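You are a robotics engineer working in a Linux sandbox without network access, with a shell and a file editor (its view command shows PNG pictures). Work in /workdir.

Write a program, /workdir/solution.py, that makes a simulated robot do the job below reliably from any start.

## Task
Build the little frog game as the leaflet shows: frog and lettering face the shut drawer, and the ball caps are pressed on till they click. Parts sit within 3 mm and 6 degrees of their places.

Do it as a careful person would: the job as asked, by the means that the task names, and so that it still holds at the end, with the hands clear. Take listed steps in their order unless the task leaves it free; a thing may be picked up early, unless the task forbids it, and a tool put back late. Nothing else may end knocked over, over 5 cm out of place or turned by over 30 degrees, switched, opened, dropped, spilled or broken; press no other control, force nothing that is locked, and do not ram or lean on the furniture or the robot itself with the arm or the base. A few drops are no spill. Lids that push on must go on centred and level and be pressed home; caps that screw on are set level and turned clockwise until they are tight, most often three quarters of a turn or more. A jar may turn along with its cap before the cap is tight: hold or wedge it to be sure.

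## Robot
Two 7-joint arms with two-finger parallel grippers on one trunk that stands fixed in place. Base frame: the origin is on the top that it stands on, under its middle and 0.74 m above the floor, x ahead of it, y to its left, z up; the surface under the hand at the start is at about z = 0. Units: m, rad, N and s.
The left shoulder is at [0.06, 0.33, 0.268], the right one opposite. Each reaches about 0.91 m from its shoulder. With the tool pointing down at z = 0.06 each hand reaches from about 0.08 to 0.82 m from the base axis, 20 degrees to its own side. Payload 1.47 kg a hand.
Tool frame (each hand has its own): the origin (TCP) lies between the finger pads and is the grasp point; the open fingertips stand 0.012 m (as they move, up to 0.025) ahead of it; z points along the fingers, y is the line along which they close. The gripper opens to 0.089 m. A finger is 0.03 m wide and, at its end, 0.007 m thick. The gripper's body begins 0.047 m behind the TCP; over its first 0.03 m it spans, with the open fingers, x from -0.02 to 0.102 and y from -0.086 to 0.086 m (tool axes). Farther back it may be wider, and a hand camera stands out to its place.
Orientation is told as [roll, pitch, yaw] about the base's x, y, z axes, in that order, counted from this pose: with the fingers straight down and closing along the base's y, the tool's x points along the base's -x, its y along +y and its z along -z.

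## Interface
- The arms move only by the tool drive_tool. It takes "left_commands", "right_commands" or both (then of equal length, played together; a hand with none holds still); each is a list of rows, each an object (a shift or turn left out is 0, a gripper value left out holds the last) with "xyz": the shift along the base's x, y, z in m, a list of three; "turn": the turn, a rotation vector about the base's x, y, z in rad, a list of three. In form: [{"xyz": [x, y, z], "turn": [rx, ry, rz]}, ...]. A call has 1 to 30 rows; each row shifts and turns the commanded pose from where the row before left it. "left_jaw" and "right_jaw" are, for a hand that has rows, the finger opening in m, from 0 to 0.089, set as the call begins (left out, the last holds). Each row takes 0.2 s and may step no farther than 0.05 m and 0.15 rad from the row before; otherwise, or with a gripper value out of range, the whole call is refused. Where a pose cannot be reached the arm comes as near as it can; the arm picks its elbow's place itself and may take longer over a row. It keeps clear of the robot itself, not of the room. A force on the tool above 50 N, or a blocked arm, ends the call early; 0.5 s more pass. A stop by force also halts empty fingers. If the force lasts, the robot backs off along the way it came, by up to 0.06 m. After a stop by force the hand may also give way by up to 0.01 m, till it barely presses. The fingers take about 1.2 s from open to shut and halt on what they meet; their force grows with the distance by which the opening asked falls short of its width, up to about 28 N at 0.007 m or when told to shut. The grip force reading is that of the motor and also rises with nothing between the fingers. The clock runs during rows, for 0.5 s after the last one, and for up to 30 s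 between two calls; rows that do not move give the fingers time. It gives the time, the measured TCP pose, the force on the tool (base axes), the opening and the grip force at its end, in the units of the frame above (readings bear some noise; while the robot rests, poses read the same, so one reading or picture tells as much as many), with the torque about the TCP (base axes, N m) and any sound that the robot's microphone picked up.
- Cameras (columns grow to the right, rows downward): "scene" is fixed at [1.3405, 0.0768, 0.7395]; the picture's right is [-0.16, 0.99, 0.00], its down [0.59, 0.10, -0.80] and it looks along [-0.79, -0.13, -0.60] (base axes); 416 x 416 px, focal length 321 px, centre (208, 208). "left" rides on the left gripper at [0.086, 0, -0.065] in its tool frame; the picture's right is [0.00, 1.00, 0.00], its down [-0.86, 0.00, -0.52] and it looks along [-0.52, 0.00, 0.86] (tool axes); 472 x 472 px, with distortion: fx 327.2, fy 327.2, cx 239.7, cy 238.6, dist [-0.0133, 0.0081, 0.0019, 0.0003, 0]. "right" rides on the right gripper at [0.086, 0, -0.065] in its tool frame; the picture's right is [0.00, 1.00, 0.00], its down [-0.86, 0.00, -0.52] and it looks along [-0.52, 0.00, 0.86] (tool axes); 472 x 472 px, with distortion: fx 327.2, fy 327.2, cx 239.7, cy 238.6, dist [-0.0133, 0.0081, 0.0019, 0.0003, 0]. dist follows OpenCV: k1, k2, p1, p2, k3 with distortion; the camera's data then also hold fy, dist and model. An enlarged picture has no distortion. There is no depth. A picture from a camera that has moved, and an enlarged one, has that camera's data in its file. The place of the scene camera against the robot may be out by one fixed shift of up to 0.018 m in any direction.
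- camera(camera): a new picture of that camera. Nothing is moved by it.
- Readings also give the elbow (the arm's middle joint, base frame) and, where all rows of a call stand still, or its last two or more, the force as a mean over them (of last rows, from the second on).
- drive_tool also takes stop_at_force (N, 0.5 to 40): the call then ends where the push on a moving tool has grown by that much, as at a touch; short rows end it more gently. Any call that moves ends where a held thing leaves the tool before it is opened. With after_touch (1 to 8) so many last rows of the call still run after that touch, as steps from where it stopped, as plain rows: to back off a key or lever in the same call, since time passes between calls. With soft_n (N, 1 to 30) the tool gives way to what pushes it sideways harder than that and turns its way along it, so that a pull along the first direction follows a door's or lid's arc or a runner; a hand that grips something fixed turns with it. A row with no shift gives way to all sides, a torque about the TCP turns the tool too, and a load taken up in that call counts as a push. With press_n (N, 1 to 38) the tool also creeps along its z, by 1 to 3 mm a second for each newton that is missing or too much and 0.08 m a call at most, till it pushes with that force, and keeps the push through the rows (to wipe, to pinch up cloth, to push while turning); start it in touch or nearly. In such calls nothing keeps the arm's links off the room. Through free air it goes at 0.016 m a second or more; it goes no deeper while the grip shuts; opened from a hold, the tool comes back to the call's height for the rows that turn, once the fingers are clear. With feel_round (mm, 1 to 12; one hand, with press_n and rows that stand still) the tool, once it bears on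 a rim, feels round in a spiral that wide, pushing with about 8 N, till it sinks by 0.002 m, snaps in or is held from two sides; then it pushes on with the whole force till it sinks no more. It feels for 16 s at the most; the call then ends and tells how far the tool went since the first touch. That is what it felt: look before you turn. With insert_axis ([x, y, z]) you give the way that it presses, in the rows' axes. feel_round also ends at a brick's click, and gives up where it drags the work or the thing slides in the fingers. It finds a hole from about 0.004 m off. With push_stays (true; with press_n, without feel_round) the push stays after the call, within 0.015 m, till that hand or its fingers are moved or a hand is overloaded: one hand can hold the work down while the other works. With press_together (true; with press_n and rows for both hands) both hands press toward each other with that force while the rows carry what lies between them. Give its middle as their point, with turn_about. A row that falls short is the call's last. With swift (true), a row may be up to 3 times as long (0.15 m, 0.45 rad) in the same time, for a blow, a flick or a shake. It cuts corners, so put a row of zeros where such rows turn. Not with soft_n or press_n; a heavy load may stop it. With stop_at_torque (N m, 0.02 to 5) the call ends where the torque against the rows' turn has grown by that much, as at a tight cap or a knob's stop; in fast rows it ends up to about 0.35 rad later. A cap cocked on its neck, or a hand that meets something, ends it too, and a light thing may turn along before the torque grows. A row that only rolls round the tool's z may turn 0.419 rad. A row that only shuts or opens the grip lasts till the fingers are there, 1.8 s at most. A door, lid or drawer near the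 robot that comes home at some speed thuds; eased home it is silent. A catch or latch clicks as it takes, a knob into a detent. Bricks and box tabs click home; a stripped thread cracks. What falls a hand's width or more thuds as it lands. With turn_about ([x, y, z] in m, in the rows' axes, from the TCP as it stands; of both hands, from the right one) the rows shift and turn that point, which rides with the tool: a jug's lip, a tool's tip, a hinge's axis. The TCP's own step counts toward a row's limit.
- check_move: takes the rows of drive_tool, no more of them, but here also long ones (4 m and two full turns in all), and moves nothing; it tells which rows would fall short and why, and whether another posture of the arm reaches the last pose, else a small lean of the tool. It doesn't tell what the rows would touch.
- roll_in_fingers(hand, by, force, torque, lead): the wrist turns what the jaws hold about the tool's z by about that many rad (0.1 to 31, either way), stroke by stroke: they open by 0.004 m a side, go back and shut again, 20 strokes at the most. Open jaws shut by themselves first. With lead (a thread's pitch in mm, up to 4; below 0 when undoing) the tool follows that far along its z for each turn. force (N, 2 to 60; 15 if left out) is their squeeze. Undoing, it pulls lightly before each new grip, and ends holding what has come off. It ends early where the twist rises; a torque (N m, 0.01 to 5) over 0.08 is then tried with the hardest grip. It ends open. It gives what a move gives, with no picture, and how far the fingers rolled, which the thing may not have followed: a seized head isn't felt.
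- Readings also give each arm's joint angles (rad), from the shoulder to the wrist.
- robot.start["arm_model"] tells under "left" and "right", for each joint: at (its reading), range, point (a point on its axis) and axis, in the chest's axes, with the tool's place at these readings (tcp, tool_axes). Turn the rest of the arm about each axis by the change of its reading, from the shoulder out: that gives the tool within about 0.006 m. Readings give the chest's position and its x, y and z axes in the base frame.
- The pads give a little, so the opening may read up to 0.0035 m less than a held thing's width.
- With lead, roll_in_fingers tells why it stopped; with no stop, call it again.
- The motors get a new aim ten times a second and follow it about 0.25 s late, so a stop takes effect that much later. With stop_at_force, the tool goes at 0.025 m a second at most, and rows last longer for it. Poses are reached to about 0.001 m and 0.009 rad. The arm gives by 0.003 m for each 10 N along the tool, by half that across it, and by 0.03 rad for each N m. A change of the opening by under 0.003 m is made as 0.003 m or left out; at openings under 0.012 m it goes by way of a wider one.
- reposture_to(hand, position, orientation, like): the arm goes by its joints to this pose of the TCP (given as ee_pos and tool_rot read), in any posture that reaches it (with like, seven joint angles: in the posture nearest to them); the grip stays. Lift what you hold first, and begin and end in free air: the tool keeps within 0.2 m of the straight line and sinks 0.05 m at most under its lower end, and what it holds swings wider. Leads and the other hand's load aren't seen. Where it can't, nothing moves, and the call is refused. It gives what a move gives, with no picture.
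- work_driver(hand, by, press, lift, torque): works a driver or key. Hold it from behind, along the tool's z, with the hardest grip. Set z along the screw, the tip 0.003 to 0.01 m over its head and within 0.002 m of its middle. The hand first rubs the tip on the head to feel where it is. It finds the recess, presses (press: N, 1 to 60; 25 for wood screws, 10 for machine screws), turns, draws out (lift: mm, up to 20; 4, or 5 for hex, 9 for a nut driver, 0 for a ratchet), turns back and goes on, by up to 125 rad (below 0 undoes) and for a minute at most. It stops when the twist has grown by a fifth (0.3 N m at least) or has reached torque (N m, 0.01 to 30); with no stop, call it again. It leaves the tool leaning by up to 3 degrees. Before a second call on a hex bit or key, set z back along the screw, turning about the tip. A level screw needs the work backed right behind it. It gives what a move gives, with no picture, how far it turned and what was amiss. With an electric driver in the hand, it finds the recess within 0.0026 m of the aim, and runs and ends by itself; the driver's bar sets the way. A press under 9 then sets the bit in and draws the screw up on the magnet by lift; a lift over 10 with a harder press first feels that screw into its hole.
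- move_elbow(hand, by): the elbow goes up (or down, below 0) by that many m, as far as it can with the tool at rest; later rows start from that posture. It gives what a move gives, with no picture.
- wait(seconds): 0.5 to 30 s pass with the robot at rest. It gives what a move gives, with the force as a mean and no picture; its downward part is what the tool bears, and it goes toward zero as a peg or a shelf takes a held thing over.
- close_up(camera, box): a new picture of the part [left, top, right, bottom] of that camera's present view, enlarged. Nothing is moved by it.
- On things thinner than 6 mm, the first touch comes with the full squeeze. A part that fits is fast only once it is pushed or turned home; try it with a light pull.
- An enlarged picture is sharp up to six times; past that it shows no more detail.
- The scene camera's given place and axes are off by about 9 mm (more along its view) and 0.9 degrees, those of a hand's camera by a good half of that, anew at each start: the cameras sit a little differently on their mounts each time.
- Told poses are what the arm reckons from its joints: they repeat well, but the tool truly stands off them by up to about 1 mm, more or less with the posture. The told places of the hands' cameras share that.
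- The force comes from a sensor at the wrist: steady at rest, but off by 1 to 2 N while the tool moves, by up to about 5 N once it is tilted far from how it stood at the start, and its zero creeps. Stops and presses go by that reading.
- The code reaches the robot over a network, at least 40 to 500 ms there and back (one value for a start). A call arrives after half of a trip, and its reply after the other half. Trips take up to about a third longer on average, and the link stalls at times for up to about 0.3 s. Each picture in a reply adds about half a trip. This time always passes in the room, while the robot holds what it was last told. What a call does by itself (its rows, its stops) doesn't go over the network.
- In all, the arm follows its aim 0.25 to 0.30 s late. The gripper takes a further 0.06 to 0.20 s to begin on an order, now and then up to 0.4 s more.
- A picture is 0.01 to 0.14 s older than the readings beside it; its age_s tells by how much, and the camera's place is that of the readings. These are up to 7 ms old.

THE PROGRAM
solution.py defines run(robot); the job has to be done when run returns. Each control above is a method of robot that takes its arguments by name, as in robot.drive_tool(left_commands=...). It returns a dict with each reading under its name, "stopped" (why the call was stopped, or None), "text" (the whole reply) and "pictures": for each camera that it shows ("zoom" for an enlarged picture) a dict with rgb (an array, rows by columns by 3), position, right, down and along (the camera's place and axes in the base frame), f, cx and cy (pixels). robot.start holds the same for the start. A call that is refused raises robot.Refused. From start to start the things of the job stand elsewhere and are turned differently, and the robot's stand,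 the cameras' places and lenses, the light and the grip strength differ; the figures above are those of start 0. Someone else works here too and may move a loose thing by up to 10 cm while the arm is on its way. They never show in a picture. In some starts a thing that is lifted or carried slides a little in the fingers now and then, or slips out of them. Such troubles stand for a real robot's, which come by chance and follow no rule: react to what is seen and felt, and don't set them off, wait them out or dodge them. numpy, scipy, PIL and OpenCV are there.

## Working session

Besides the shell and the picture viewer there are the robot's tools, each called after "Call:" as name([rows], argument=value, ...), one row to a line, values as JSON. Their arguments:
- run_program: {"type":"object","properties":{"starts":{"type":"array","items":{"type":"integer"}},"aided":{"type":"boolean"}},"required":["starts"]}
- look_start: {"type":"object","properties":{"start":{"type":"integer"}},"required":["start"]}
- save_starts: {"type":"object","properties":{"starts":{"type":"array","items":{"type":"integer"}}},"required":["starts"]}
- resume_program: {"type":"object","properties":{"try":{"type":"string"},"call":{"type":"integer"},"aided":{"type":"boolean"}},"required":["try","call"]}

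Start 0 reads:
time_s: 0.0
left_ee_pos: [0.4553, 0.1923, 0.2948]
left_tool_rot: [0.002, 0.002, 0.002]
left_force: [0.0, 0.0, 0.0]
left_ft_torque: [0.0, 0.0, 0.0]
left_width: 0.0888
left_gripper_force: 0.1
left_joint angles: [1.316, -0.328, -0.855, 2.056, -0.255, 1.314, -2.585]
left_elbow: [0.0831, 0.4, 0.557]
right_ee_pos: [0.425, -0.1813, 0.2873]
right_tool_rot: [0.0, 0.002, 0.0]
right_force: [0.0, 0.0, 0.0]
right_ft_torque: [0.0, 0.0, 0.0]
right_width: 0.0888
right_gripper_force: 0.1
right_joint angles: [1.155, -0.37, -0.661, 2.155, -0.232, 1.293, -2.548]
right_elbow: [0.062, -0.405, 0.556]
chest position: [-0.0002, 0.0, 0.268]
chest axes: [[1.0, 0.0, 0.0], [0.0, 1.0, 0.0], [0.0, 0.0, 1.0]]
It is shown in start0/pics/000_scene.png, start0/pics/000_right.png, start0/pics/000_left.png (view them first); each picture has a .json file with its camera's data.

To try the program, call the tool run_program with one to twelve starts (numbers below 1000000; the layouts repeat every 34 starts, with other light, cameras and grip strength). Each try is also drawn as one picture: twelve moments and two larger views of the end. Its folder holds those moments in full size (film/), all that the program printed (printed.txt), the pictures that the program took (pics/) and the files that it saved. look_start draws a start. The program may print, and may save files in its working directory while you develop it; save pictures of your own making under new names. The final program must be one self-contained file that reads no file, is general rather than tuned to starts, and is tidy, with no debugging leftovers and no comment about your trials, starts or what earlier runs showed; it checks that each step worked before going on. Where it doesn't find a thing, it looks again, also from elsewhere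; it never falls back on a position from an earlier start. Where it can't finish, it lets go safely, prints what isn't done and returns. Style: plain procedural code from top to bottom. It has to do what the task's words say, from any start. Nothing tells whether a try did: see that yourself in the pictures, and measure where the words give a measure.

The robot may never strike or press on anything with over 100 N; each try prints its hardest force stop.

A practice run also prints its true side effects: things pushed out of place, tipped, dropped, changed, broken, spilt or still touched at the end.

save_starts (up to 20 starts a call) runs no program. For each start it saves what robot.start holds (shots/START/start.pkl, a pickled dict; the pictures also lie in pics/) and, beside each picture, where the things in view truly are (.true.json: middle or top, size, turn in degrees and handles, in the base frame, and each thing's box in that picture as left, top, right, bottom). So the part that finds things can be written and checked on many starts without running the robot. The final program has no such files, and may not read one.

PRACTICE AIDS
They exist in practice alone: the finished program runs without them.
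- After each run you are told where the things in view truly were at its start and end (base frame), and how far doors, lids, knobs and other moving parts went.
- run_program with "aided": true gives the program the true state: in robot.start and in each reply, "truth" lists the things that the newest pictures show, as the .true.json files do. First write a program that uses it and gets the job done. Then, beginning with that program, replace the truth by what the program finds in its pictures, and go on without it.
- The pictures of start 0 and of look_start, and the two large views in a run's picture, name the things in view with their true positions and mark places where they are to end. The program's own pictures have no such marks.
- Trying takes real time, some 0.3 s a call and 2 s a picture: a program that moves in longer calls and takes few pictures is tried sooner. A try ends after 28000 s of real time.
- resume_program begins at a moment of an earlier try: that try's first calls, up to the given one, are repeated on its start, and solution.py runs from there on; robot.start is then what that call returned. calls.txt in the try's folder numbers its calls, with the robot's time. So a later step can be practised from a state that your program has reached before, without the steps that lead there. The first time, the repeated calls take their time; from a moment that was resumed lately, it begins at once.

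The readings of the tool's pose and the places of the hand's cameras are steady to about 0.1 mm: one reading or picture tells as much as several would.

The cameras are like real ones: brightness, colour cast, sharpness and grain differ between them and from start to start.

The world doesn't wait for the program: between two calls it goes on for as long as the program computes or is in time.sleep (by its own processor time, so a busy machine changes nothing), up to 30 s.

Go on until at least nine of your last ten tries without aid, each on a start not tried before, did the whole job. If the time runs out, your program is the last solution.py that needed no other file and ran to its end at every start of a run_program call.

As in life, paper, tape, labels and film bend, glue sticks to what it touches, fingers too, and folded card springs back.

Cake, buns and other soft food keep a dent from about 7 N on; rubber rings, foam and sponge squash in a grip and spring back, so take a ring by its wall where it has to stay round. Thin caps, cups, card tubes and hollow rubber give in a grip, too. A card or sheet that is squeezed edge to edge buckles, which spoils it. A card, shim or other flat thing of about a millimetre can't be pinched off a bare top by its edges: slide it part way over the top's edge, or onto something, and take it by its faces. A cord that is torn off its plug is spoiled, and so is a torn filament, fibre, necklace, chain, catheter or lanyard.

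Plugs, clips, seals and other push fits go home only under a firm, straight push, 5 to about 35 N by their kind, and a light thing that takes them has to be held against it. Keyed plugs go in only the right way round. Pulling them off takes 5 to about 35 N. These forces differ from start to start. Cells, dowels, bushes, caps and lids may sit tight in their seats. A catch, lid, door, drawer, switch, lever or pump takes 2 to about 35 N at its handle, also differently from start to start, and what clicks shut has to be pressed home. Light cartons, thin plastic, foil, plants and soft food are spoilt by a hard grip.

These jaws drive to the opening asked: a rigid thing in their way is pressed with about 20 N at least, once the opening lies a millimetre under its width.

```bash
cd /workdir; ls -laR . | head -50; cat start0/pics/*.json
```

```text
.:
total 16
drwxr-xr-x  4 agent agent 4096 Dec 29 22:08 .
drwxr-xr-x 22 root  root  4096 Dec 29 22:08 ..
drwxr-xr-x  2 agent agent 4096 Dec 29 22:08 pics
drwxr-xr-x  3 agent agent 4096 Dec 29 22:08 start0

./pics:
total 8
drwxr-xr-x 2 agent agent 4096 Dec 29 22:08 .
drwxr-xr-x 4 agent agent 4096 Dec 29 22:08 ..

./start0:
total 12
drwxr-xr-x 3 agent agent 4096 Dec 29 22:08 .
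drwxr-xr-x 4 agent agent 4096 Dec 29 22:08 ..
drwxr-xr-x 2 agent agent 4096 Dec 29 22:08 pics

./start0/pics:
total 972
drwxr-xr-x 2 agent agent   4096 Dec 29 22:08 .
drwxr-xr-x 3 agent agent   4096 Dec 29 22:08 ..
-rw-r--r-- 1 agent agent    273 Jan  1  1970 000_left.json
-rw-r--r-- 1 agent agent 326621 Jan  1  1970 000_left.png
-rw-r--r-- 1 agent agent    275 Jan  1  1970 000_right.json
-rw-r--r-- 1 agent agent 352121 Jan  1  1970 000_right.png
-rw-r--r-- 1 agent agent    198 Jan  1  1970 000_scene.json
-rw-r--r-- 1 agent agent 292915 Jan  1  1970 000_scene.png
{"position": [0.3689, 0.1925, 0.3595], "right": [-0.0009, 1.0, 0.0012], "down": [0.8563, 0.0001, 0.5165], "along": [0.5165, 0.0015, -0.8563], "f": 327.2, "cx": 239.7, "cy": 238.6, "fy": 327.2, "dist": [-0.0133, 0.0081, 0.0019, 0.0003, 0], "model": "radial", "age_s": 0.052}{"position": [0.339, -0.1804, 0.3521], "right": [0.0017, 1.0, -0.0003], "down": [0.8564, -0.0012, 0.5164], "along": [0.5164, -0.0012, -0.8564], "f": 327.2, "cx": 239.7, "cy": 238.6, "fy": 327.2, "dist": [-0.0133, 0.0081, 0.0019, 0.0003, 0], "model": "radial", "age_s": 0.053}{"position": [1.3405, 0.0768, 0.7395], "right": [-0.1624, 0.9867, 0.0], "down": [0.5932, 0.0976, -0.7991], "along": [-0.7885, -0.1298, -0.6012], "f": 321.4, "cx": 208.0, "cy": 208.0, "age_s": 0.048}
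```

View /workdir/start0/pics/000_scene.png

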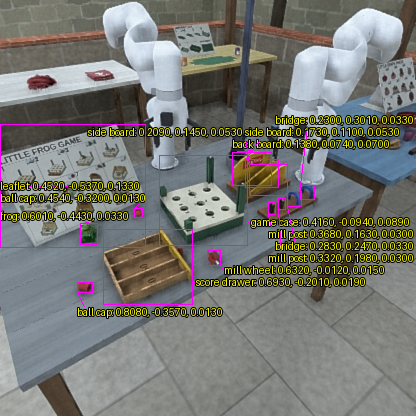

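View /workdir/start0/pics/000_right.png

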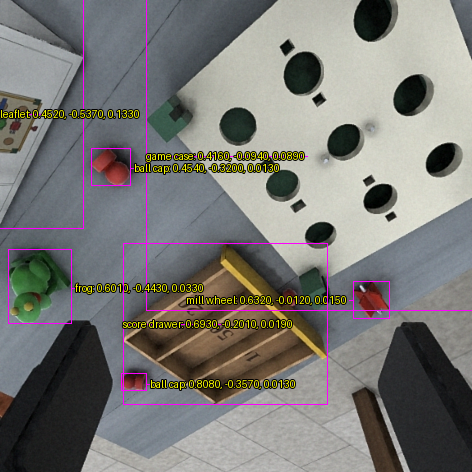

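View /workdir/start0/pics/000_left.png

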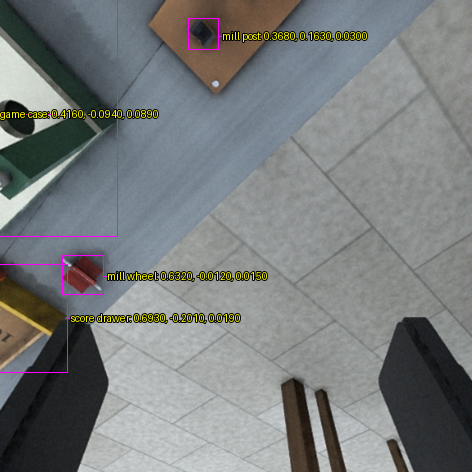

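Call:
save_starts(starts=[0,1,2,3,4,5,6,7,8,9,10,11,12,13,14,15,16,17,18,19])

```text
shots/0: start.pkl, pics/000_scene.true.json, pics/000_right.true.json, pics/000_left.true.json
shots/1: start.pkl, pics/000_scene.true.json, pics/000_right.true.json, pics/000_left.true.json
shots/2: start.pkl, pics/000_scene.true.json, pics/000_right.true.json, pics/000_left.true.json
shots/3: start.pkl, pics/000_scene.true.json, pics/000_right.true.json, pics/000_left.true.json
shots/4: start.pkl, pics/000_scene.true.json, pics/000_right.true.json, pics/000_left.true.json
shots/5: start.pkl, pics/000_scene.true.json, pics/000_right.true.json, pics/000_left.true.json
shots/6: start.pkl, pics/000_scene.true.json, pics/000_right.true.json, pics/000_left.true.json
shots/7: start.pkl, pics/000_scene.true.json, pics/000_right.true.json, pics/000_left.true.json
shots/8: start.pkl, pics/000_scene.true.json, pics/000_right.true.json, pics/000_left.true.json
shots/9: start.pkl, pics/000_scene.true.json, pics/000_right.true.json, pics/000_left.true.json
shots/10: start.pkl, pics/000_scene.true.json, pics/000_right.true.json, pics/000_left.true.json
shots/11: start.pkl, pics/000_scene.true.json, pics/000_right.true.json, pics/000_left.true.json
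shots/12: start.pkl, pics/000_scene.true.json, pics/000_right.true.json, pics/000_left.true.json
shots/13: start.pkl, pics/000_scene.true.json, pics/000_right.true.json, pics/000_left.true.json
shots/14: start.pkl, pics/000_scene.true.json, pics/000_right.true.json, pics/000_left.true.json
shots/15: start.pkl, pics/000_scene.true.json, pics/000_right.true.json, pics/000_left.true.json
shots/16: start.pkl, pics/000_scene.true.json, pics/000_right.true.json, pics/000_left.true.json
shots/17: start.pkl, pics/000_scene.true.json, pics/000_right.true.json, pics/000_left.true.json
shots/18: start.pkl, pics/000_scene.true.json, pics/000_right.true.json, pics/000_left.true.json
shots/19: start.pkl, pics/000_scene.true.json, pics/000_right.true.json, pics/000_left.true.json
```

```bash
cd /workdir; nproc; free -g; python3 -c "import numpy, scipy, cv2, PIL; print(numpy.__version__, scipy.__version__, cv2.__version__, PIL.__version__)"; python3 --version; pip list 2>/dev/null
```

```text
2
               total        used        free      shared  buff/cache   available
Mem:               3           0           3           0           0           3
Swap:              0           0           0
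2.3.5 1.16.1 4.12.0 12.3.0
Python 3.13.15
```

```bash
cd /workdir; ls -R shots/0; cat shots/0/pics/000_scene.true.json; echo; python3 -c "
import pickle
d=pickle.load(open('shots/0/start.pkl','rb'))
for k,v in d.items():
    if k=='pictures':
        for c,p in v.items(): print(c,{a:(b if a!='rgb' else b.shape) for a,b in p.items()})
    else: print(k,':',v)
"
```

```text
shots/0:
pics
start.pkl

shots/0/pics:
000_left.json
000_left.png
000_left.true.json
000_right.json
000_right.png
000_right.true.json
000_scene.json
000_scene.png
000_scene.true.json
{"time_s": 0.0, "things": [{"name": "game case", "centre": [0.416, -0.094, 0.089], "size": [0.24, 0.22, 0.177], "yaw": 38.0, "tilt": 0, "foot_top_z": [0.0, 0.177], "box": [159, 155, 247, 245]}, {"name": "back board", "centre": [0.138, 0.074, 0.07], "size": [0.206, 0.006, 0.132], "yaw": 135.0, "tilt": 0, "foot_top_z": [0.004, 0.136], "box": [232, 152, 271, 185]}, {"name": "side board", "centre": [0.173, 0.11, 0.053], "size": [0.186, 0.006, 0.098], "yaw": 135.0, "tilt": 0, "foot_top_z": [0.004, 0.102], "box": [245, 159, 278, 187]}, {"name": "side board", "centre": [0.209, 0.145, 0.053], "size": [0.186, 0.006, 0.098], "yaw": 135.0, "tilt": 0, "foot_top_z": [0.004, 0.102], "box": [249, 164, 287, 195]}, {"name": "frog", "centre": [0.601, -0.443, 0.033], "size": [0.046, 0.064, 0.066], "yaw": 111.0, "tilt": 0, "foot_top_z": [0.0, 0.066], "box": [80, 223, 97, 244]}, {"name": "mill post", "centre": [0.368, 0.163, 0.03], "size": [0.012, 0.018, 0.05], "yaw": 135.0, "tilt": 0, "foot_top_z": [0.005, 0.055], "box": [268, 202, 275, 214]}, {"name": "bridge", "centre": [0.283, 0.247, 0.033], "size": [0.058, 0.012, 0.056], "yaw": -135.0, "tilt": 0, "foot_top_z": [0.005, 0.061], "box": [287, 191, 301, 206]}, {"name": "mill post", "centre":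 [0.332, 0.198, 0.03], "size": [0.012, 0.018, 0.05], "yaw": 135.0, "tilt": 0, "foot_top_z": [0.005, 0.055], "box": [278, 198, 285, 209]}, {"name": "bridge", "centre": [0.23, 0.301, 0.033], "size": [0.058, 0.012, 0.056], "yaw": -135.0, "tilt": 0, "foot_top_z": [0.005, 0.061], "box": [300, 185, 314, 199]}, {"name": "mill wheel", "centre": [0.632, -0.012, 0.015], "size": [0.062, 0.029, 0.029], "yaw": -143.0, "tilt": 0, "foot_top_z": [0.0, 0.029], "box": [207, 250, 220, 265]}, {"name": "score drawer", "centre": [0.693, -0.201, 0.019], "size": [0.216, 0.227, 0.037], "yaw": -140.0, "tilt": 0, "foot_top_z": [0.0, 0.037], "box": [103, 229, 192, 304]}, {"name": "ball cap", "centre": [0.454, -0.32, 0.013], "size": [0.025, 0.025, 0.035], "yaw": 39.0, "tilt": 90, "foot_top_z": [0.0, 0.025], "box": [134, 208, 142, 217]}, {"name": "ball cap", "centre": [0.808, -0.357, 0.013], "size": [0.025, 0.025, 0.035], "yaw": -92.0, "tilt": 90, "foot_top_z": [0.0, 0.025], "box": [77, 282, 92, 292]}, {"name": "leaflet", "centre": [0.452, -0.537, 0.133], "size": [0.42, 0.193, 0.265], "yaw": 141.0, "tilt": 0, "foot_top_z": [0.0, 0.265], "box": [0, 124, 145, 247]}]}
stopped : None
text : time_s: 0.0
left_ee_pos: [0.4553, 0.1923, 0.2948]
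left_tool_rot: [0.002, 0.002, 0.002]
left_force: [0.0, 0.0, 0.0]
left_ft_torque: [0.0, 0.0, 0.0]
left_width: 0.0888
left_gripper_force: 0.1
left_joint angles: [1.316, -0.328, -0.855, 2.056, -0.255, 1.314, -2.585]
left_elbow: [0.0831, 0.4, 0.557]
right_ee_pos: [0.425, -0.1813, 0.2873]
right_tool_rot: [0.0, 0.002, 0.0]
right_force: [0.0, 0.0, 0.0]
right_ft_torque: [0.0, 0.0, 0.0]
right_width: 0.0888
right_gripper_force: 0.1
right_joint angles: [1.155, -0.37, -0.661, 2.155, -0.232, 1.293, -2.548]
right_elbow: [0.062, -0.405, 0.556]
chest position: [-0.0002, 0.0, 0.268]
chest axes: [[1.0, 0.0, 0.0], [0.0, 1.0, 0.0], [0.0, 0.0, 1.0]]
time_s : 0.0
left_ee_pos : [0.4553, 0.1923, 0.2948]
left_tool_rot : [0.002, 0.002, 0.002]
left_force : [0.0, 0.0, 0.0]
left_ft_torque : [0.0, 0.0, 0.0]
left_width : 0.0888
left_gripper_force : 0.1
left_joint angles : [1.316, -0.328, -0.855, 2.056, -0.255, 1.314, -2.585]
left_elbow : [0.0831, 0.4, 0.557]
right_ee_pos : [0.425, -0.1813, 0.2873]
right_tool_rot : [0.0, 0.002, 0.0]
right_force : [0.0, 0.0, 0.0]
right_ft_torque : [0.0, 0.0, 0.0]
right_width : 0.0888
right_gripper_force : 0.1
right_joint angles : [1.155, -0.37, -0.661, 2.155, -0.232, 1.293, -2.548]
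right_elbow : [0.062, -0.405, 0.556]
chest position : [-0.0002, 0.0, 0.268]
chest axes : [[1.0, 0.0, 0.0], [0.0, 1.0, 0.0], [0.0, 0.0, 1.0]]
scene {'position': array([1.3405, 0.0768, 0.7395]), 'right': array([-0.1624,  0.9867,  0.    ]), 'down': array([ 0.5932,  0.0976, -0.7991]), 'along': array([-0.7885, -0.1298, -0.6012]), 'f': 321.4, 'cx': 208.0, 'cy': 208.0, 'age_s': 0.048, 'rgb': (416, 416, 3)}
right {'position': array([ 0.339 , -0.1804,  0.3521]), 'right': array([ 1.7e-03,  1.0e+00, -3.0e-04]), 'down': array([ 0.8564, -0.0012,  0.5164]), 'along': array([ 0.5164, -0.0012, -0.8564]), 'f': 327.2, 'cx': 239.7, 'cy': 238.6, 'fy': 327.2, 'dist': array([-0.0133,  0.0081,  0.0019,  0.0003,  0.    ]), 'model': 'radial', 'age_s': 0.053, 'rgb': (472, 472, 3)}
left {'position': array([0.3689, 0.1925, 0.3595]), 'right': array([-9.0e-04,  1.0e+00,  1.2e-03]), 'down': array([8.563e-01, 1.000e-04, 5.165e-01]), 'along': array([ 0.5165,  0.0015, -0.8563]), 'f': 327.2, 'cx': 239.7, 'cy': 238.6, 'fy': 327.2, 'dist': array([-0.0133,  0.0081,  0.0019,  0.0003,  0.    ]), 'model': 'radial', 'age_s': 0.052, 'rgb': (472, 472, 3)}
arm_model : {'left': {'at': [1.31545, -0.32742, -0.85451, 2.056, -0.25412, 1.31493, -2.58536], 'range': [[-3.05433, 3.05433], [-2.02458, 2.05949], [-3.05433, 3.05433], [-0.05236, 3.15905], [-3.05433, 3.05433], [-1.65806, 3.10669], [-3.05433, 3.05433]], 'point': [[0.06, 0.33, 0.0], [0.06, 0.33, 0.0], [0.0362, 0.4212, 0.2775], [0.0828, 0.3996, 0.2886], [0.3909, 0.2319, 0.2738], [0.3909, 0.2319, 0.2738], [0.4554, 0.192, 0.1767]], 'axis': [[0.0, 0.0, -1.0], [0.9676, 0.2526, 0.0], [0.0813, -0.3112, -0.9469], [0.4549, 0.8569, -0.2426], [-0.8224, 0.5087, 0.2548], [0.5261, 0.8504, 0.0005], [0.0013, -0.0013, 1.0]], 'slides': [False, False, False, False, False, False, False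], 'tcp': [0.4552, 0.1922, 0.0269], 'tool_axes': [[-1.0, -0.0021, 0.0013], [-0.0021, 1.0, 0.0013], [-0.0013, 0.0013, -1.0]]}, 'right': {'at': [1.15523, -0.37071, -0.66078, 2.15513, -0.23283, 1.29277, -2.54801], 'range': [[-3.05433, 3.05433], [-2.02458, 2.05949], [-3.05433, 3.05433], [-0.05236, 3.15905], [-3.05433, 3.05433], [-1.65806, 3.10669], [-3.05433, 3.05433]], 'point': [[0.06, -0.33, 0.0], [0.06, -0.33, 0.0], [0.0172, -0.4271, 0.2731], [0.0622, -0.4048, 0.2882], [0.3624, -0.2238, 0.2662], [0.3624, -0.2238, 0.2662], [0.4253, -0.1813, 0.1692]], 'axis': [[0.0, 0.0, 1.0], [-0.9149, 0.4037, 0.0], [-0.1462, -0.3314, 0.9321], [-0.4914, 0.8421, 0.2223], [0.7968, 0.5378, -0.2756], [-0.5593, 0.829, 0.0006], [-0.0013, -0.0001, -1.0]], 'slides': [False, False, False, False, False, False, False], 'tcp': [0.4251, -0.1813, 0.0194], 'tool_axes': [[-1.0, 0.0001, 0.0013], [0.0001, 1.0, -0.0001], [-0.0013, -0.0001, -1.0]]}}
```

Call:
save_starts(starts=[20,21,22,23,24,25,26,27,28,29,30,31,32,33])

```text
shots/20: start.pkl, pics/000_scene.true.json, pics/000_right.true.json, pics/000_left.true.json
shots/21: start.pkl, pics/000_scene.true.json, pics/000_right.true.json, pics/000_left.true.json
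shots/22: start.pkl, pics/000_scene.true.json, pics/000_right.true.json, pics/000_left.true.json
shots/23: start.pkl, pics/000_scene.true.json, pics/000_right.true.json, pics/000_left.true.json
shots/24: start.pkl, pics/000_scene.true.json, pics/000_right.true.json, pics/000_left.true.json
shots/25: start.pkl, pics/000_scene.true.json, pics/000_right.true.json, pics/000_left.true.json
shots/26: start.pkl, pics/000_scene.true.json, pics/000_right.true.json, pics/000_left.true.json
shots/27: start.pkl, pics/000_scene.true.json, pics/000_right.true.json, pics/000_left.true.json
shots/28: start.pkl, pics/000_scene.true.json, pics/000_right.true.json, pics/000_left.true.json
shots/29: start.pkl, pics/000_scene.true.json, pics/000_right.true.json, pics/000_left.true.json
shots/30: start.pkl, pics/000_scene.true.json, pics/000_right.true.json, pics/000_left.true.json
shots/31: start.pkl, pics/000_scene.true.json, pics/000_right.true.json, pics/000_left.true.json
shots/32: start.pkl, pics/000_scene.true.json, pics/000_right.true.json, pics/000_left.true.json
shots/33: start.pkl, pics/000_scene.true.json, pics/000_right.true.json, pics/000_left.true.json
```

```bash
cd /workdir; python3 -c "
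from PIL import Image
import numpy as np,pickle
for k in range(4):
    M=Image.new('RGB',(416*3,416*3))
    for i in range(9):
        s=k*9+i
        if s>33: break
        d=pickle.load(open(f'shots/{s}/start.pkl','rb'))
        M.paste(Image.fromarray(d['pictures']['scene']['rgb']),((i%3)*416,(i//3)*416))
    M.save(f'/tmp/m{k}.png')
"
python3 -c "
import json,pickle
for s in range(34):
    d=pickle.load(open(f'/workdir/shots/{s}/start.pkl','rb'))
    print('---',s,d['left_ee_pos'],d['right_ee_pos'],d['pictures']['scene']['position'],d['chest position'])
    t=json.load(open(f'/workdir/shots/{s}/pics/000_scene.true.json'))
    if s<6:
      for x in t['things']: print('   ',x['name'],x['centre'],x['size'],x['yaw'],x['tilt'],x['foot_top_z'])
"
```

```text
--- 0 [0.4553, 0.1923, 0.2948] [0.425, -0.1813, 0.2873] [1.3405 0.0768 0.7395] [-0.0002, 0.0, 0.268]
    game case [0.416, -0.094, 0.089] [0.24, 0.22, 0.177] 38.0 0 [0.0, 0.177]
    back board [0.138, 0.074, 0.07] [0.206, 0.006, 0.132] 135.0 0 [0.004, 0.136]
    side board [0.173, 0.11, 0.053] [0.186, 0.006, 0.098] 135.0 0 [0.004, 0.102]
    side board [0.209, 0.145, 0.053] [0.186, 0.006, 0.098] 135.0 0 [0.004, 0.102]
    frog [0.601, -0.443, 0.033] [0.046, 0.064, 0.066] 111.0 0 [0.0, 0.066]
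    mill post [0.368, 0.163, 0.03] [0.012, 0.018, 0.05] 135.0 0 [0.005, 0.055]
    bridge [0.283, 0.247, 0.033] [0.058, 0.012, 0.056] -135.0 0 [0.005, 0.061]
    mill post [0.332, 0.198, 0.03] [0.012, 0.018, 0.05] 135.0 0 [0.005, 0.055]
    bridge [0.23, 0.301, 0.033] [0.058, 0.012, 0.056] -135.0 0 [0.005, 0.061]
    mill wheel [0.632, -0.012, 0.015] [0.062, 0.029, 0.029] -143.0 0 [0.0, 0.029]
    score drawer [0.693, -0.201, 0.019] [0.216, 0.227, 0.037] -140.0 0 [0.0, 0.037]
    ball cap [0.454, -0.32, 0.013] [0.025, 0.025, 0.035] 39.0 90 [0.0, 0.025]
    ball cap [0.808, -0.357, 0.013] [0.025, 0.025, 0.035] -92.0 90 [0.0, 0.025]
    leaflet [0.452, -0.537, 0.133] [0.42, 0.193, 0.265] 141.0 0 [0.0, 0.265]
--- 1 [0.4285, 0.175, 0.2794] [0.3962, -0.2389, 0.3122] [ 1.2575 -0.1437  0.7468] [0.0002, 0.0, 0.2681]
    game case [0.444, -0.063, 0.089] [0.24, 0.22, 0.177] 51.0 0 [0.0, 0.177]
    back board [0.138, 0.074, 0.07] [0.206, 0.006, 0.132] 135.0 0 [0.004, 0.136]
    side board [0.173, 0.11, 0.053] [0.186, 0.006, 0.098] 135.0 0 [0.004, 0.102]
    side board [0.209, 0.145, 0.053] [0.186, 0.006, 0.098] 135.0 0 [0.004, 0.102]
    frog [0.23, -0.122, 0.033] [0.046, 0.064, 0.066] 142.0 0 [0.0, 0.066]
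    mill post [0.368, 0.163, 0.03] [0.012, 0.018, 0.05] 135.0 0 [0.005, 0.055]
    bridge [0.283, 0.247, 0.033] [0.058, 0.012, 0.056] -135.0 0 [0.005, 0.061]
    mill post [0.332, 0.198, 0.03] [0.012, 0.018, 0.05] 135.0 0 [0.005, 0.055]
    bridge [0.23, 0.301, 0.033] [0.058, 0.012, 0.056] -135.0 0 [0.005, 0.061]
    mill wheel [0.416, -0.309, 0.015] [0.062, 0.029, 0.029] 78.0 0 [0.0, 0.029]
    score drawer [0.768, -0.271, 0.019] [0.216, 0.227, 0.037] 37.0 0 [0.0, 0.037]
    ball cap [0.618, -0.364, 0.013] [0.025, 0.025, 0.035] 1.0 90 [0.0, 0.025]
    ball cap [0.513, -0.225, 0.013] [0.025, 0.025, 0.035] 21.0 90 [0.0, 0.025]
    leaflet [0.37, -0.519, 0.133] [0.42, 0.193, 0.265] 140.0 0 [0.0, 0.265]
--- 2 [0.423, 0.1882, 0.2727] [0.3633, -0.1459, 0.3319] [ 1.5541 -0.1676  1.0165] [0.0001, -0.0002, 0.268]
    game case [0.388, -0.096, 0.089] [0.24, 0.22, 0.177] 50.0 0 [0.0, 0.177]
    back board [0.138, 0.074, 0.07] [0.206, 0.006, 0.132] 135.0 0 [0.004, 0.136]
    side board [0.173, 0.11, 0.053] [0.186, 0.006, 0.098] 135.0 0 [0.004, 0.102]
    side board [0.209, 0.145, 0.053] [0.186, 0.006, 0.098] 135.0 0 [0.004, 0.102]
    frog [0.569, -0.401, 0.033] [0.046, 0.064, 0.066] 25.0 0 [0.0, 0.066]
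    mill post [0.368, 0.163, 0.03] [0.012, 0.018, 0.05] 135.0 0 [0.005, 0.055]
    bridge [0.283, 0.247, 0.033] [0.058, 0.012, 0.056] -135.0 0 [0.005, 0.061]
    mill post [0.332, 0.198, 0.03] [0.012, 0.018, 0.05] 135.0 0 [0.005, 0.055]
    bridge [0.23, 0.301, 0.033] [0.058, 0.012, 0.056] -135.0 0 [0.005, 0.061]
    mill wheel [0.613, 0.016, 0.015] [0.062, 0.029, 0.029] 116.0 0 [0.0, 0.029]
    score drawer [0.689, -0.212, 0.019] [0.216, 0.227, 0.037] 122.0 0 [0.0, 0.037]
    ball cap [0.733, -0.41, 0.013] [0.025, 0.025, 0.035] 25.0 90 [0.0, 0.025]
    ball cap [0.49, -0.259, 0.013] [0.025, 0.025, 0.035] 148.0 90 [0.0, 0.025]
    leaflet [0.373, -0.52, 0.133] [0.42, 0.193, 0.265] 129.0 0 [0.0, 0.265]
--- 3 [0.3708, 0.1258, 0.3459] [0.4067, -0.2211, 0.2951] [ 1.2662 -0.2588  0.77  ] [-0.0, -0.0001, 0.268]
    game case [0.493, 0.005, 0.089] [0.24, 0.22, 0.177] 130.0 0 [0.0, 0.177]
    back board [0.138, 0.074, 0.07] [0.206, 0.006, 0.132] 135.0 0 [0.004, 0.136]
    side board [0.173, 0.11, 0.053] [0.186, 0.006, 0.098] 135.0 0 [0.004, 0.102]
    side board [0.209, 0.145, 0.053] [0.186, 0.006, 0.098] 135.0 0 [0.004, 0.102]
    frog [0.307, -0.091, 0.033] [0.046, 0.064, 0.066] -71.0 0 [0.0, 0.066]
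    mill post [0.368, 0.163, 0.03] [0.012, 0.018, 0.05] 135.0 0 [0.005, 0.055]
    bridge [0.283, 0.247, 0.033] [0.058, 0.012, 0.056] -135.0 0 [0.005, 0.061]
    mill post [0.332, 0.198, 0.03] [0.012, 0.018, 0.05] 135.0 0 [0.005, 0.055]
    bridge [0.23, 0.301, 0.033] [0.058, 0.012, 0.056] -135.0 0 [0.005, 0.061]
    mill wheel [0.604, -0.194, 0.015] [0.062, 0.029, 0.029] 32.0 0 [0.0, 0.029]
    score drawer [0.784, -0.293, 0.019] [0.216, 0.227, 0.037] 60.0 0 [0.0, 0.037]
    ball cap [0.397, -0.187, 0.013] [0.025, 0.025, 0.035] -111.0 90 [0.0, 0.025]
    ball cap [0.664, -0.473, 0.013] [0.025, 0.025, 0.035] 129.0 90 [0.0, 0.025]
    leaflet [0.431, -0.464, 0.133] [0.42, 0.193, 0.265] 138.0 0 [0.0, 0.265]
--- 4 [0.382, 0.0864, 0.3266] [0.3767, -0.2687, 0.3116] [ 1.0727 -0.1481  0.945 ] [0.0001, -0.0001, 0.268]
    game case [0.405, -0.056, 0.089] [0.24, 0.22, 0.177] 74.0 0 [0.0, 0.177]
    back board [0.138, 0.074, 0.07] [0.206, 0.006, 0.132] 135.0 0 [0.004, 0.136]
    side board [0.173, 0.11, 0.053] [0.186, 0.006, 0.098] 135.0 0 [0.004, 0.102]
    side board [0.209, 0.145, 0.053] [0.186, 0.006, 0.098] 135.0 0 [0.004, 0.102]
    frog [0.485, -0.328, 0.033] [0.046, 0.064, 0.066] 80.0 0 [0.0, 0.066]
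    mill post [0.368, 0.163, 0.03] [0.012, 0.018, 0.05] 135.0 0 [0.005, 0.055]
    bridge [0.283, 0.247, 0.033] [0.058, 0.012, 0.056] -135.0 0 [0.005, 0.061]
    mill post [0.332, 0.198, 0.03] [0.012, 0.018, 0.05] 135.0 0 [0.005, 0.055]
    bridge [0.23, 0.301, 0.033] [0.058, 0.012, 0.056] -135.0 0 [0.005, 0.061]
    mill wheel [0.576, -0.437, 0.015] [0.062, 0.029, 0.029] -79.0 0 [0.0, 0.029]
    score drawer [0.733, -0.313, 0.019] [0.216, 0.227, 0.037] 126.0 0 [0.0, 0.037]
    ball cap [0.694, -0.059, 0.013] [0.025, 0.025, 0.035] -32.0 90 [0.0, 0.025]
    ball cap [0.6, -0.165, 0.013] [0.025, 0.025, 0.035] 99.0 90 [0.0, 0.025]
    leaflet [0.388, -0.504, 0.133] [0.42, 0.193, 0.265] 143.0 0 [0.0, 0.265]
--- 5 [0.3548, 0.1652, 0.3485] [0.4221, -0.1893, 0.2745] [ 1.1088 -0.3083  0.9834] [0.0001, 0.0002, 0.2678]
    game case [0.442, -0.063, 0.089] [0.24, 0.22, 0.177] 130.0 0 [0.0, 0.177]
    back board [0.138, 0.074, 0.07] [0.206, 0.006, 0.132] 135.0 0 [0.004, 0.136]
    side board [0.173, 0.11, 0.053] [0.186, 0.006, 0.098] 135.0 0 [0.004, 0.102]
    side board [0.209, 0.145, 0.053] [0.186, 0.006, 0.098] 135.0 0 [0.004, 0.102]
    frog [0.348, -0.223, 0.033] [0.046, 0.064, 0.066] 28.0 0 [0.0, 0.066]
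    mill post [0.368, 0.163, 0.03] [0.012, 0.018, 0.05] 135.0 0 [0.005, 0.055]
    bridge [0.283, 0.247, 0.033] [0.058, 0.012, 0.056] -135.0 0 [0.005, 0.061]
    mill post [0.332, 0.198, 0.03] [0.012, 0.018, 0.05] 135.0 0 [0.005, 0.055]
    bridge [0.23, 0.301, 0.033] [0.058, 0.012, 0.056] -135.0 0 [0.005, 0.061]
    mill wheel [0.654, -0.03, 0.015] [0.062, 0.029, 0.029] -122.0 0 [0.0, 0.029]
    score drawer [0.636, -0.275, 0.019] [0.216, 0.227, 0.037] -32.0 0 [0.0, 0.037]
    ball cap [0.716, -0.439, 0.013] [0.025, 0.025, 0.035] -31.0 90 [0.0, 0.025]
    ball cap [0.822, -0.333, 0.013] [0.025, 0.025, 0.035] -93.0 90 [0.0, 0.025]
    leaflet [0.472, -0.532, 0.133] [0.42, 0.193, 0.265] 130.0 0 [0.0, 0.265]
--- 6 [0.3636, 0.1458, 0.3117] [0.3649, -0.1422, 0.3314] [ 1.2267 -0.2799  0.7307] [-0.0002, -0.0, 0.2679]
--- 7 [0.3806, 0.0961, 0.355] [0.3306, -0.2093, 0.3721] [ 1.1284 -0.599   0.6702] [0.0001, -0.0, 0.2679]
--- 8 [0.3853, 0.0693, 0.2881] [0.4738, -0.4395, 0.2986] [ 1.0364 -0.4634  0.8772] [-0.0, 0.0001, 0.268]
--- 9 [0.3793, 0.096, 0.323] [0.3838, -0.2588, 0.302] [ 1.6541 -0.677   1.3347] [0.0, 0.0002, 0.2679]
--- 10 [0.4332, 0.1624, 0.2855] [0.35, -0.1756, 0.3401] [ 1.4146 -0.5188  1.0879] [-0.0001, 0.0, 0.268]
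--- 11 [0.3818, 0.0873, 0.3078] [0.3857, -0.3246, 0.2855] [ 1.1469 -0.5374  0.7326] [0.0, -0.0001, 0.2679]
--- 12 [0.3812, 0.0875, 0.3324] [0.3571, -0.2946, 0.3432] [ 1.5136e+00 -1.0000e-03  9.9480e-01] [-0.0, 0.0001, 0.2681]
--- 13 [0.4618, 0.0296, 0.3] [0.4764, -0.4648, 0.3294] [ 1.3303 -0.7118  0.9733] [0.0, 0.0, 0.268]
--- 14 [0.4626, 0.0133, 0.2759] [0.4761, -0.4082, 0.3095] [ 1.29   -0.3484  0.7133] [-0.0002, -0.0, 0.268]
--- 15 [0.4461, 0.1239, 0.2774] [0.416, -0.3277, 0.2806] [ 1.48   -0.5725  0.9064] [-0.0001, -0.0, 0.2681]
--- 16 [0.4627, 0.0183, 0.3514] [0.4062, -0.3477, 0.2839] [ 1.4697 -0.0686  1.0557] [-0.0001, -0.0001, 0.268]
--- 17 [0.4623, -0.008, 0.2827] [0.36, -0.2908, 0.3314] [ 1.3163 -0.5584  1.0876] [0.0001, 0.0002, 0.2679]
--- 18 [0.3697, 0.1296, 0.302] [0.3929, -0.2434, 0.3321] [ 1.1768 -0.46    0.7589] [0.0, -0.0001, 0.2681]
--- 19 [0.4618, 0.03, 0.319] [0.4567, -0.3388, 0.274] [ 1.2603 -0.3393  0.7695] [0.0, 0.0001, 0.2681]
--- 20 [0.3695, 0.1297, 0.3329] [0.4085, -0.2178, 0.2881] [ 1.2407 -0.1837  0.7785] [-0.0002, -0.0001, 0.268]
--- 21 [0.4886, 0.1164, 0.277] [0.3638, -0.2862, 0.3716] [ 1.6171 -0.1393  0.8743] [-0.0001, 0.0, 0.268]
--- 22 [0.3173, 0.0424, 0.3709] [0.4032, -0.2267, 0.2761] [ 1.0979 -0.4542  0.8492] [-0.0, -0.0001, 0.2679]
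--- 23 [0.3173, 0.0463, 0.3788] [0.3926, -0.2453, 0.3208] [ 1.1037 -0.4058  0.8379] [-0.0002, 0.0001, 0.2682]
--- 24 [0.4621, 0.0223, 0.3426] [0.341, -0.3129, 0.3771] [ 1.281  -0.2936  0.7143] [0.0001, -0.0001, 0.2682]
--- 25 [0.4617, 0.0097, 0.3473] [0.4473, -0.4335, 0.3708] [ 1.1392 -0.1243  0.876 ] [0.0002, -0.0002, 0.2678]
--- 26 [0.3725, 0.1211, 0.3568] [0.4557, -0.2502, 0.2886] [ 1.3287 -0.0868  0.6894] [-0.0001, 0.0, 0.268]
--- 27 [0.3772, 0.1053, 0.3637] [0.4371, -0.2491, 0.2749] [ 1.6026 -0.106   0.8573] [-0.0002, -0.0, 0.2679]
--- 28 [0.463, 0.0215, 0.3441] [0.386, -0.3291, 0.3584] [0.472  0.6723 0.7125] [0.0001, -0.0, 0.2681]
--- 29 [0.502, 0.0893, 0.3262] [0.3743, -0.3272, 0.3032] [ 1.209  -0.4402  0.7718] [0.0001, 0.0, 0.2681]
--- 30 [0.4613, 0.0345, 0.2494] [0.3969, -0.3815, 0.2796] [ 1.7142 -0.4941  1.3314] [-0.0003, 0.0, 0.2679]
--- 31 [0.3855, 0.0709, 0.2903] [0.3975, -0.2367, 0.3401] [ 1.2083 -0.4097  0.7494] [0.0002, 0.0003, 0.2678]
--- 32 [0.3787, 0.1002, 0.299] [0.404, -0.226, 0.3116] [1.6168e+00 1.2000e-03 8.7700e-01] [0.0, 0.0, 0.268]
--- 33 [0.3835, 0.0788, 0.3122] [0.395, -0.241, 0.341] [0.5173 0.8191 0.6697] [-0.0, -0.0, 0.2679]
```

View /tmp/m0.png

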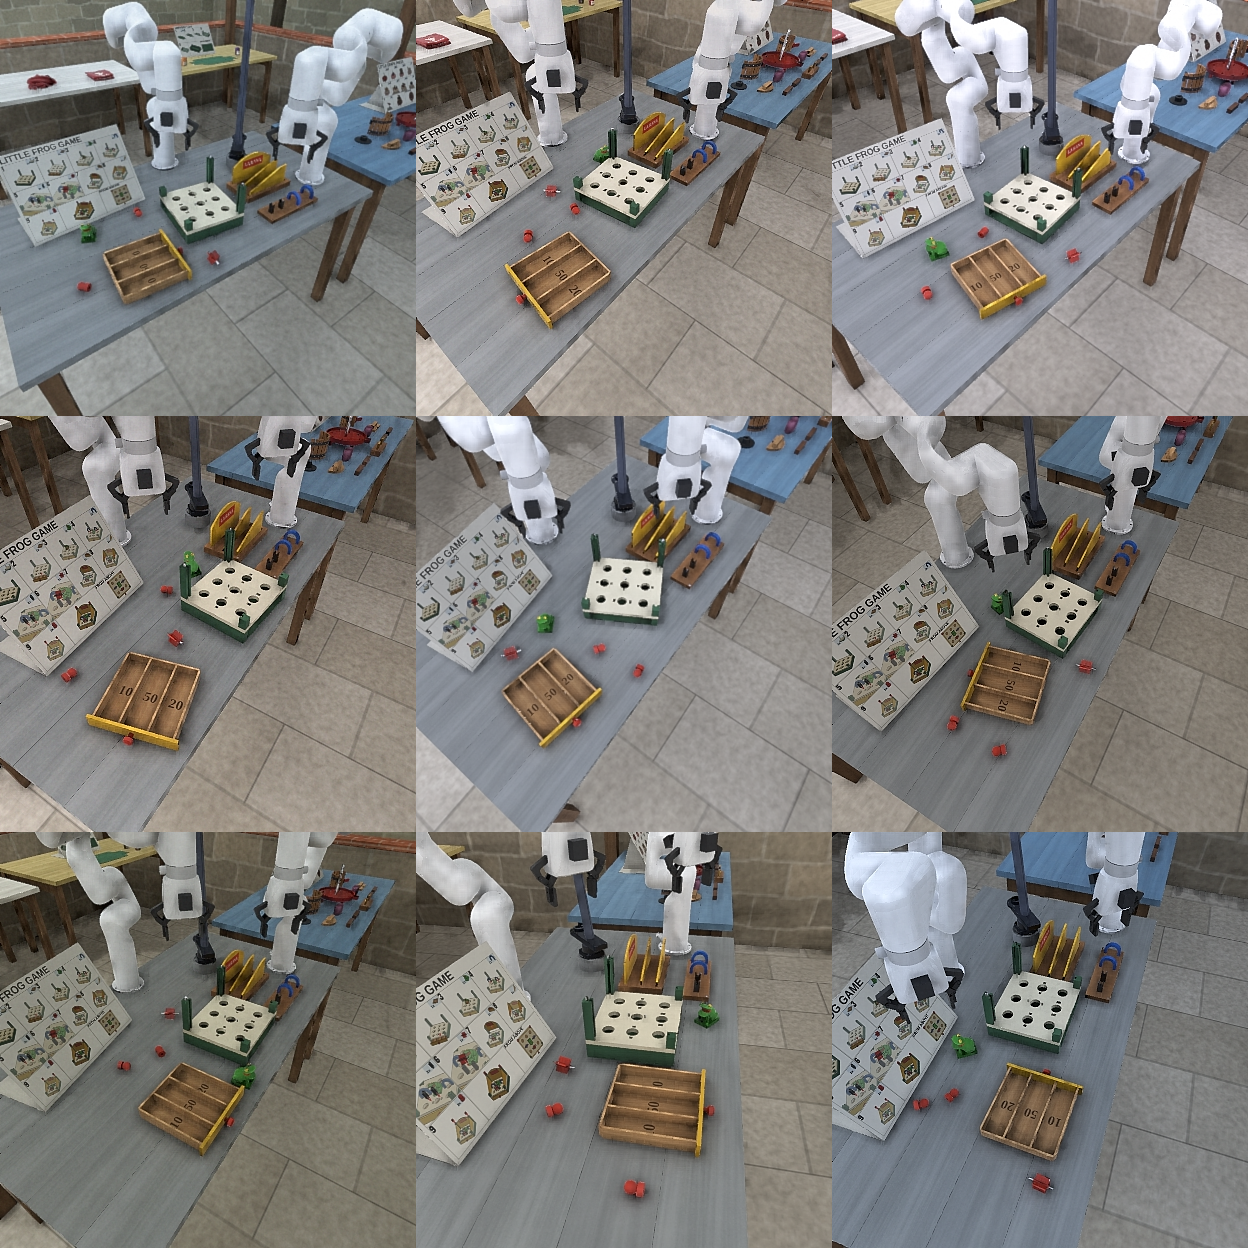

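Call:
look_start(start=1)

```text
time_s: 0.0
left_ee_pos: [0.4285, 0.175, 0.2794]
left_tool_rot: [0.0, -0.002, 0.0]
left_force: [0.0, 0.0, 0.0]
left_ft_torque: [0.0, 0.0, 0.0]
left_width: 0.089
left_gripper_force: 0.1
left_joint angles: [1.278, -0.38, -0.761, 2.159, -0.272, 1.274, -2.506]
left_elbow: [0.073, 0.4111, 0.554]
right_ee_pos: [0.3962, -0.2389, 0.3122]
right_tool_rot: [-0.002, 0.0, 0.0]
right_force: [0.0, 0.0, 0.0]
right_ft_torque: [0.0, 0.0, 0.0]
right_width: 0.089
right_gripper_force: 0.1
right_joint angles: [1.115, -0.592, -0.646, 2.211, -0.346, 1.431, -2.536]
right_elbow: [0.032, -0.4588, 0.535]
chest position: [0.0002, 0.0, 0.2681]
chest axes: [[1.0, 0.0, 0.0], [0.0, 1.0, 0.0], [0.0, 0.0, 1.0]]
pictures: runs/003_start1/pics/000_scene.png, runs/003_start1/pics/000_right.png, runs/003_start1/pics/000_left.png
```

```bash
cd /workdir; mkdir -p dev; cat > solution.py <<'E'
import numpy as np
from PIL import Image
from scipy.spatial.transform import Rotation as Rot
R0=np.diag([-1.,1,-1])
def toolR(rpy): return Rot.from_euler('xyz',rpy).as_matrix()@R0
def run(robot):
    r=robot.start
    def move(hand,p,R):
        nonlocal r
        p0=np.array(r[hand+'_ee_pos']);Ra=toolR(r[hand+'_tool_rot'])
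        d=np.array(p)-p0; w=Rot.from_matrix(R@Ra.T).as_rotvec()
        n=int(max(np.linalg.norm(d)/0.04,np.linalg.norm(w)/0.12))+1
        r=robot.drive_tool(**{hand+'_commands':[{'xyz':list(d/n),'turn':list(w/n)}]*n})
        print(r['text'], r['pictures'].keys())
    n=np.array([0.63*0.82,0.78*0.82,0.57])
    c=np.array([0.452,-0.537,0.133])
    al=-n; right=np.cross(al,[0,0,1]); right/=np.linalg.norm(right); down=np.cross(al,right)
    Ct=np.array([[0,1,0],[-0.856,0,-0.5165],[-0.5165,0,0.856]]).T
    R=np.array([right,down,al]).T@Ct.T
    cam=c+n*0.42
    p=cam-R@np.array([0.086,0,-0.065])
    print(p,R)
    move('right',p,R)
    z=robot.camera(camera='right'); print(z['text'])
    for j in range(3):
        for i in range(4):
            z=robot.close_up(camera='right',box=[60+i*88,110+j*80,60+i*88+100,110+j*80+100])
    print(z['text'],{k:(v if k!='rgb' else v.shape) for k,v in z['pictures']['zoom'].items()})
E
```

```text
(no output)
```

Call:
run_program(starts=[0])

```text
start 0: the program ran to its end; ended at 11 s after 14 calls; force stops 0; side effects: none; picture: runs/004_start0/film.png
truly, at the start (base frame, m): game case middle [0.416, -0.094, 0.089], turned 38.0 degrees; back board middle [0.138, 0.074, 0.07], turned 135.0 degrees; side board middle [0.173, 0.11, 0.053], turned 135.0 degrees; side board middle [0.209, 0.145, 0.053], turned 135.0 degrees; frog middle [0.601, -0.443, 0.033], turned 111.0 degrees; mill post middle [0.368, 0.163, 0.03], turned 135.0 degrees; bridge middle [0.283, 0.247, 0.033], turned -135.0 degrees; mill post middle [0.332, 0.198, 0.03], turned 135.0 degrees; bridge middle [0.23, 0.301, 0.033], turned -135.0 degrees; mill wheel middle [0.632, -0.012, 0.015], turned -143.0 degrees; score drawer middle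 [0.693, -0.201, 0.019], turned -140.0 degrees; ball cap middle [0.454, -0.32, 0.013], turned 39.0 degrees; ball cap middle [0.808, -0.357, 0.013], turned -92.0 degrees; leaflet middle [0.452, -0.537, 0.133], turned 141.0 degrees
truly, at the end (base frame, m): game case middle [0.416, -0.094, 0.089], turned 38.0 degrees; back board middle [0.138, 0.074, 0.07], turned 135.0 degrees; side board middle [0.173, 0.11, 0.053], turned 135.0 degrees; side board middle [0.209, 0.145, 0.053], turned 135.0 degrees; frog middle [0.601, -0.443, 0.033], turned 111.0 degrees; mill post middle [0.368, 0.163, 0.03], turned 135.0 degrees; bridge middle [0.283, 0.247, 0.033], turned -135.0 degrees; mill post middle [0.332, 0.198, 0.03], turned 135.0 degrees; bridge middle [0.23, 0.301, 0.033], turned -135.0 degrees; mill wheel middle [0.632, -0.012, 0.015], turned -143.0 degrees; score drawer middle [0.693, -0.201, 0.019], turned -140.0 degrees; ball cap middle [0.454, -0.32, 0.013], turned 39.0 degrees; ball cap middle [0.808, -0.357, 0.013], turned -92.0 degrees; leaflet middle [0.452, -0.537, 0.133], turned 141.0 degrees
[ 0.63162319 -0.31460939  0.2824438 ] [[-0.03975434 -0.77794118 -0.62719519]
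 [-0.04921966  0.62833711 -0.77652737]
 [ 0.99818263  0.         -0.06326913]]
time_s: 2.7
left_ee_pos: [0.4555, 0.1919, 0.2948]
left_tool_rot: [0.002, 0.0, 0.002]
left_force: [-0.1, -0.1, 0.0]
left_ft_torque: [0.02, -0.01, 0.0]
left_width: 0.0888
left_gripper_force: 0.0
left_joint angles: [1.316, -0.326, -0.855, 2.056, -0.255, 1.314, -2.585]
left_elbow: [0.083, 0.3989, 0.5569]
right_ee_pos: [0.5381, -0.2553, 0.285]
right_tool_rot: [-0.257, 0.806, 0.3]
right_force: [0.0, -0.6, -0.6]
right_ft_torque: [0.02, 0.05, -0.04]
right_width: 0.0888
right_gripper_force: 0.1
right_joint angles: [-0.017, 1.098, 1.292, 0.599, -1.192, 2.646, -3.054]
right_elbow: [0.3281, -0.2849, 0.3889]
right hand out of reach, approached as far as the arm can: row 9 (row 9: joint 7 at its end (1 is at the shoulder); short by 0.013 m and 0.087 rad)
right joints allow a turn about the tool's z of: [6.283, 0.0]
chest position: [-0.0002, -0.0001, 0.268]
chest axes: [[1.0, -0.0002, 0.0], [0.0002, 1.0, 0.0], [0.0, 0.0, 1.0]] dict_keys([])
taken
4.70 times; it has an f, cx and cy of its own {'position': array([ 0.5194, -0.2418,  0.3906]), 'right': array([-0.4619,  0.8686, -0.1797]), 'down': array([ 0.8717,  0.4072, -0.2722]), 'along': array([-0.1633, -0.2824, -0.9453]), 'f': 1537.3, 'cx': -396.4, 'cy': -146.4, 'age_s': 0.026, 'rgb': (472, 472, 3)}
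```

```bash
cd /workdir; ls -R runs/004_start0; cat runs/004_start0/calls.txt | cut -c1-200
```

```text
runs/004_start0:
calls.txt
film
film.png
pics
printed.txt
solution.py

runs/004_start0/film:
00_0s.png
01_0s.png
02_0s.png
03_6s.png
04_6s.png
05_6s.png
06_6s.png
07_6s.png
08_6s.png
09_11s.png
10_11s.png
11_11s.png

runs/004_start0/pics:
000_left.json
000_left.png
000_right.json
000_right.png
000_scene.json
000_scene.png
002_right.json
002_right.png
003_zoom.json
003_zoom.png
004_zoom.json
004_zoom.png
005_zoom.json
005_zoom.png
006_zoom.json
006_zoom.png
008_zoom.json
008_zoom.png
009_zoom.json
009_zoom.png
010_zoom.json
010_zoom.png
011_zoom.json
011_zoom.png
012_zoom.json
012_zoom.png
013_zoom.json
013_zoom.png
014_zoom.json
014_zoom.png
015_zoom.json
015_zoom.png
1 2.7 s drive_tool
2 3.1 s camera
3 3.7 s close_up
4 4.3 s close_up
5 5.0 s close_up
6 5.6 s close_up
7 6.2 s close_up
8 6.9 s close_up
9 7.5 s close_up
10 8.0 s close_up
11 8.6 s close_up
12 9.3 s close_up
13 9.9 s close_up
14 10.5 s close_up
```

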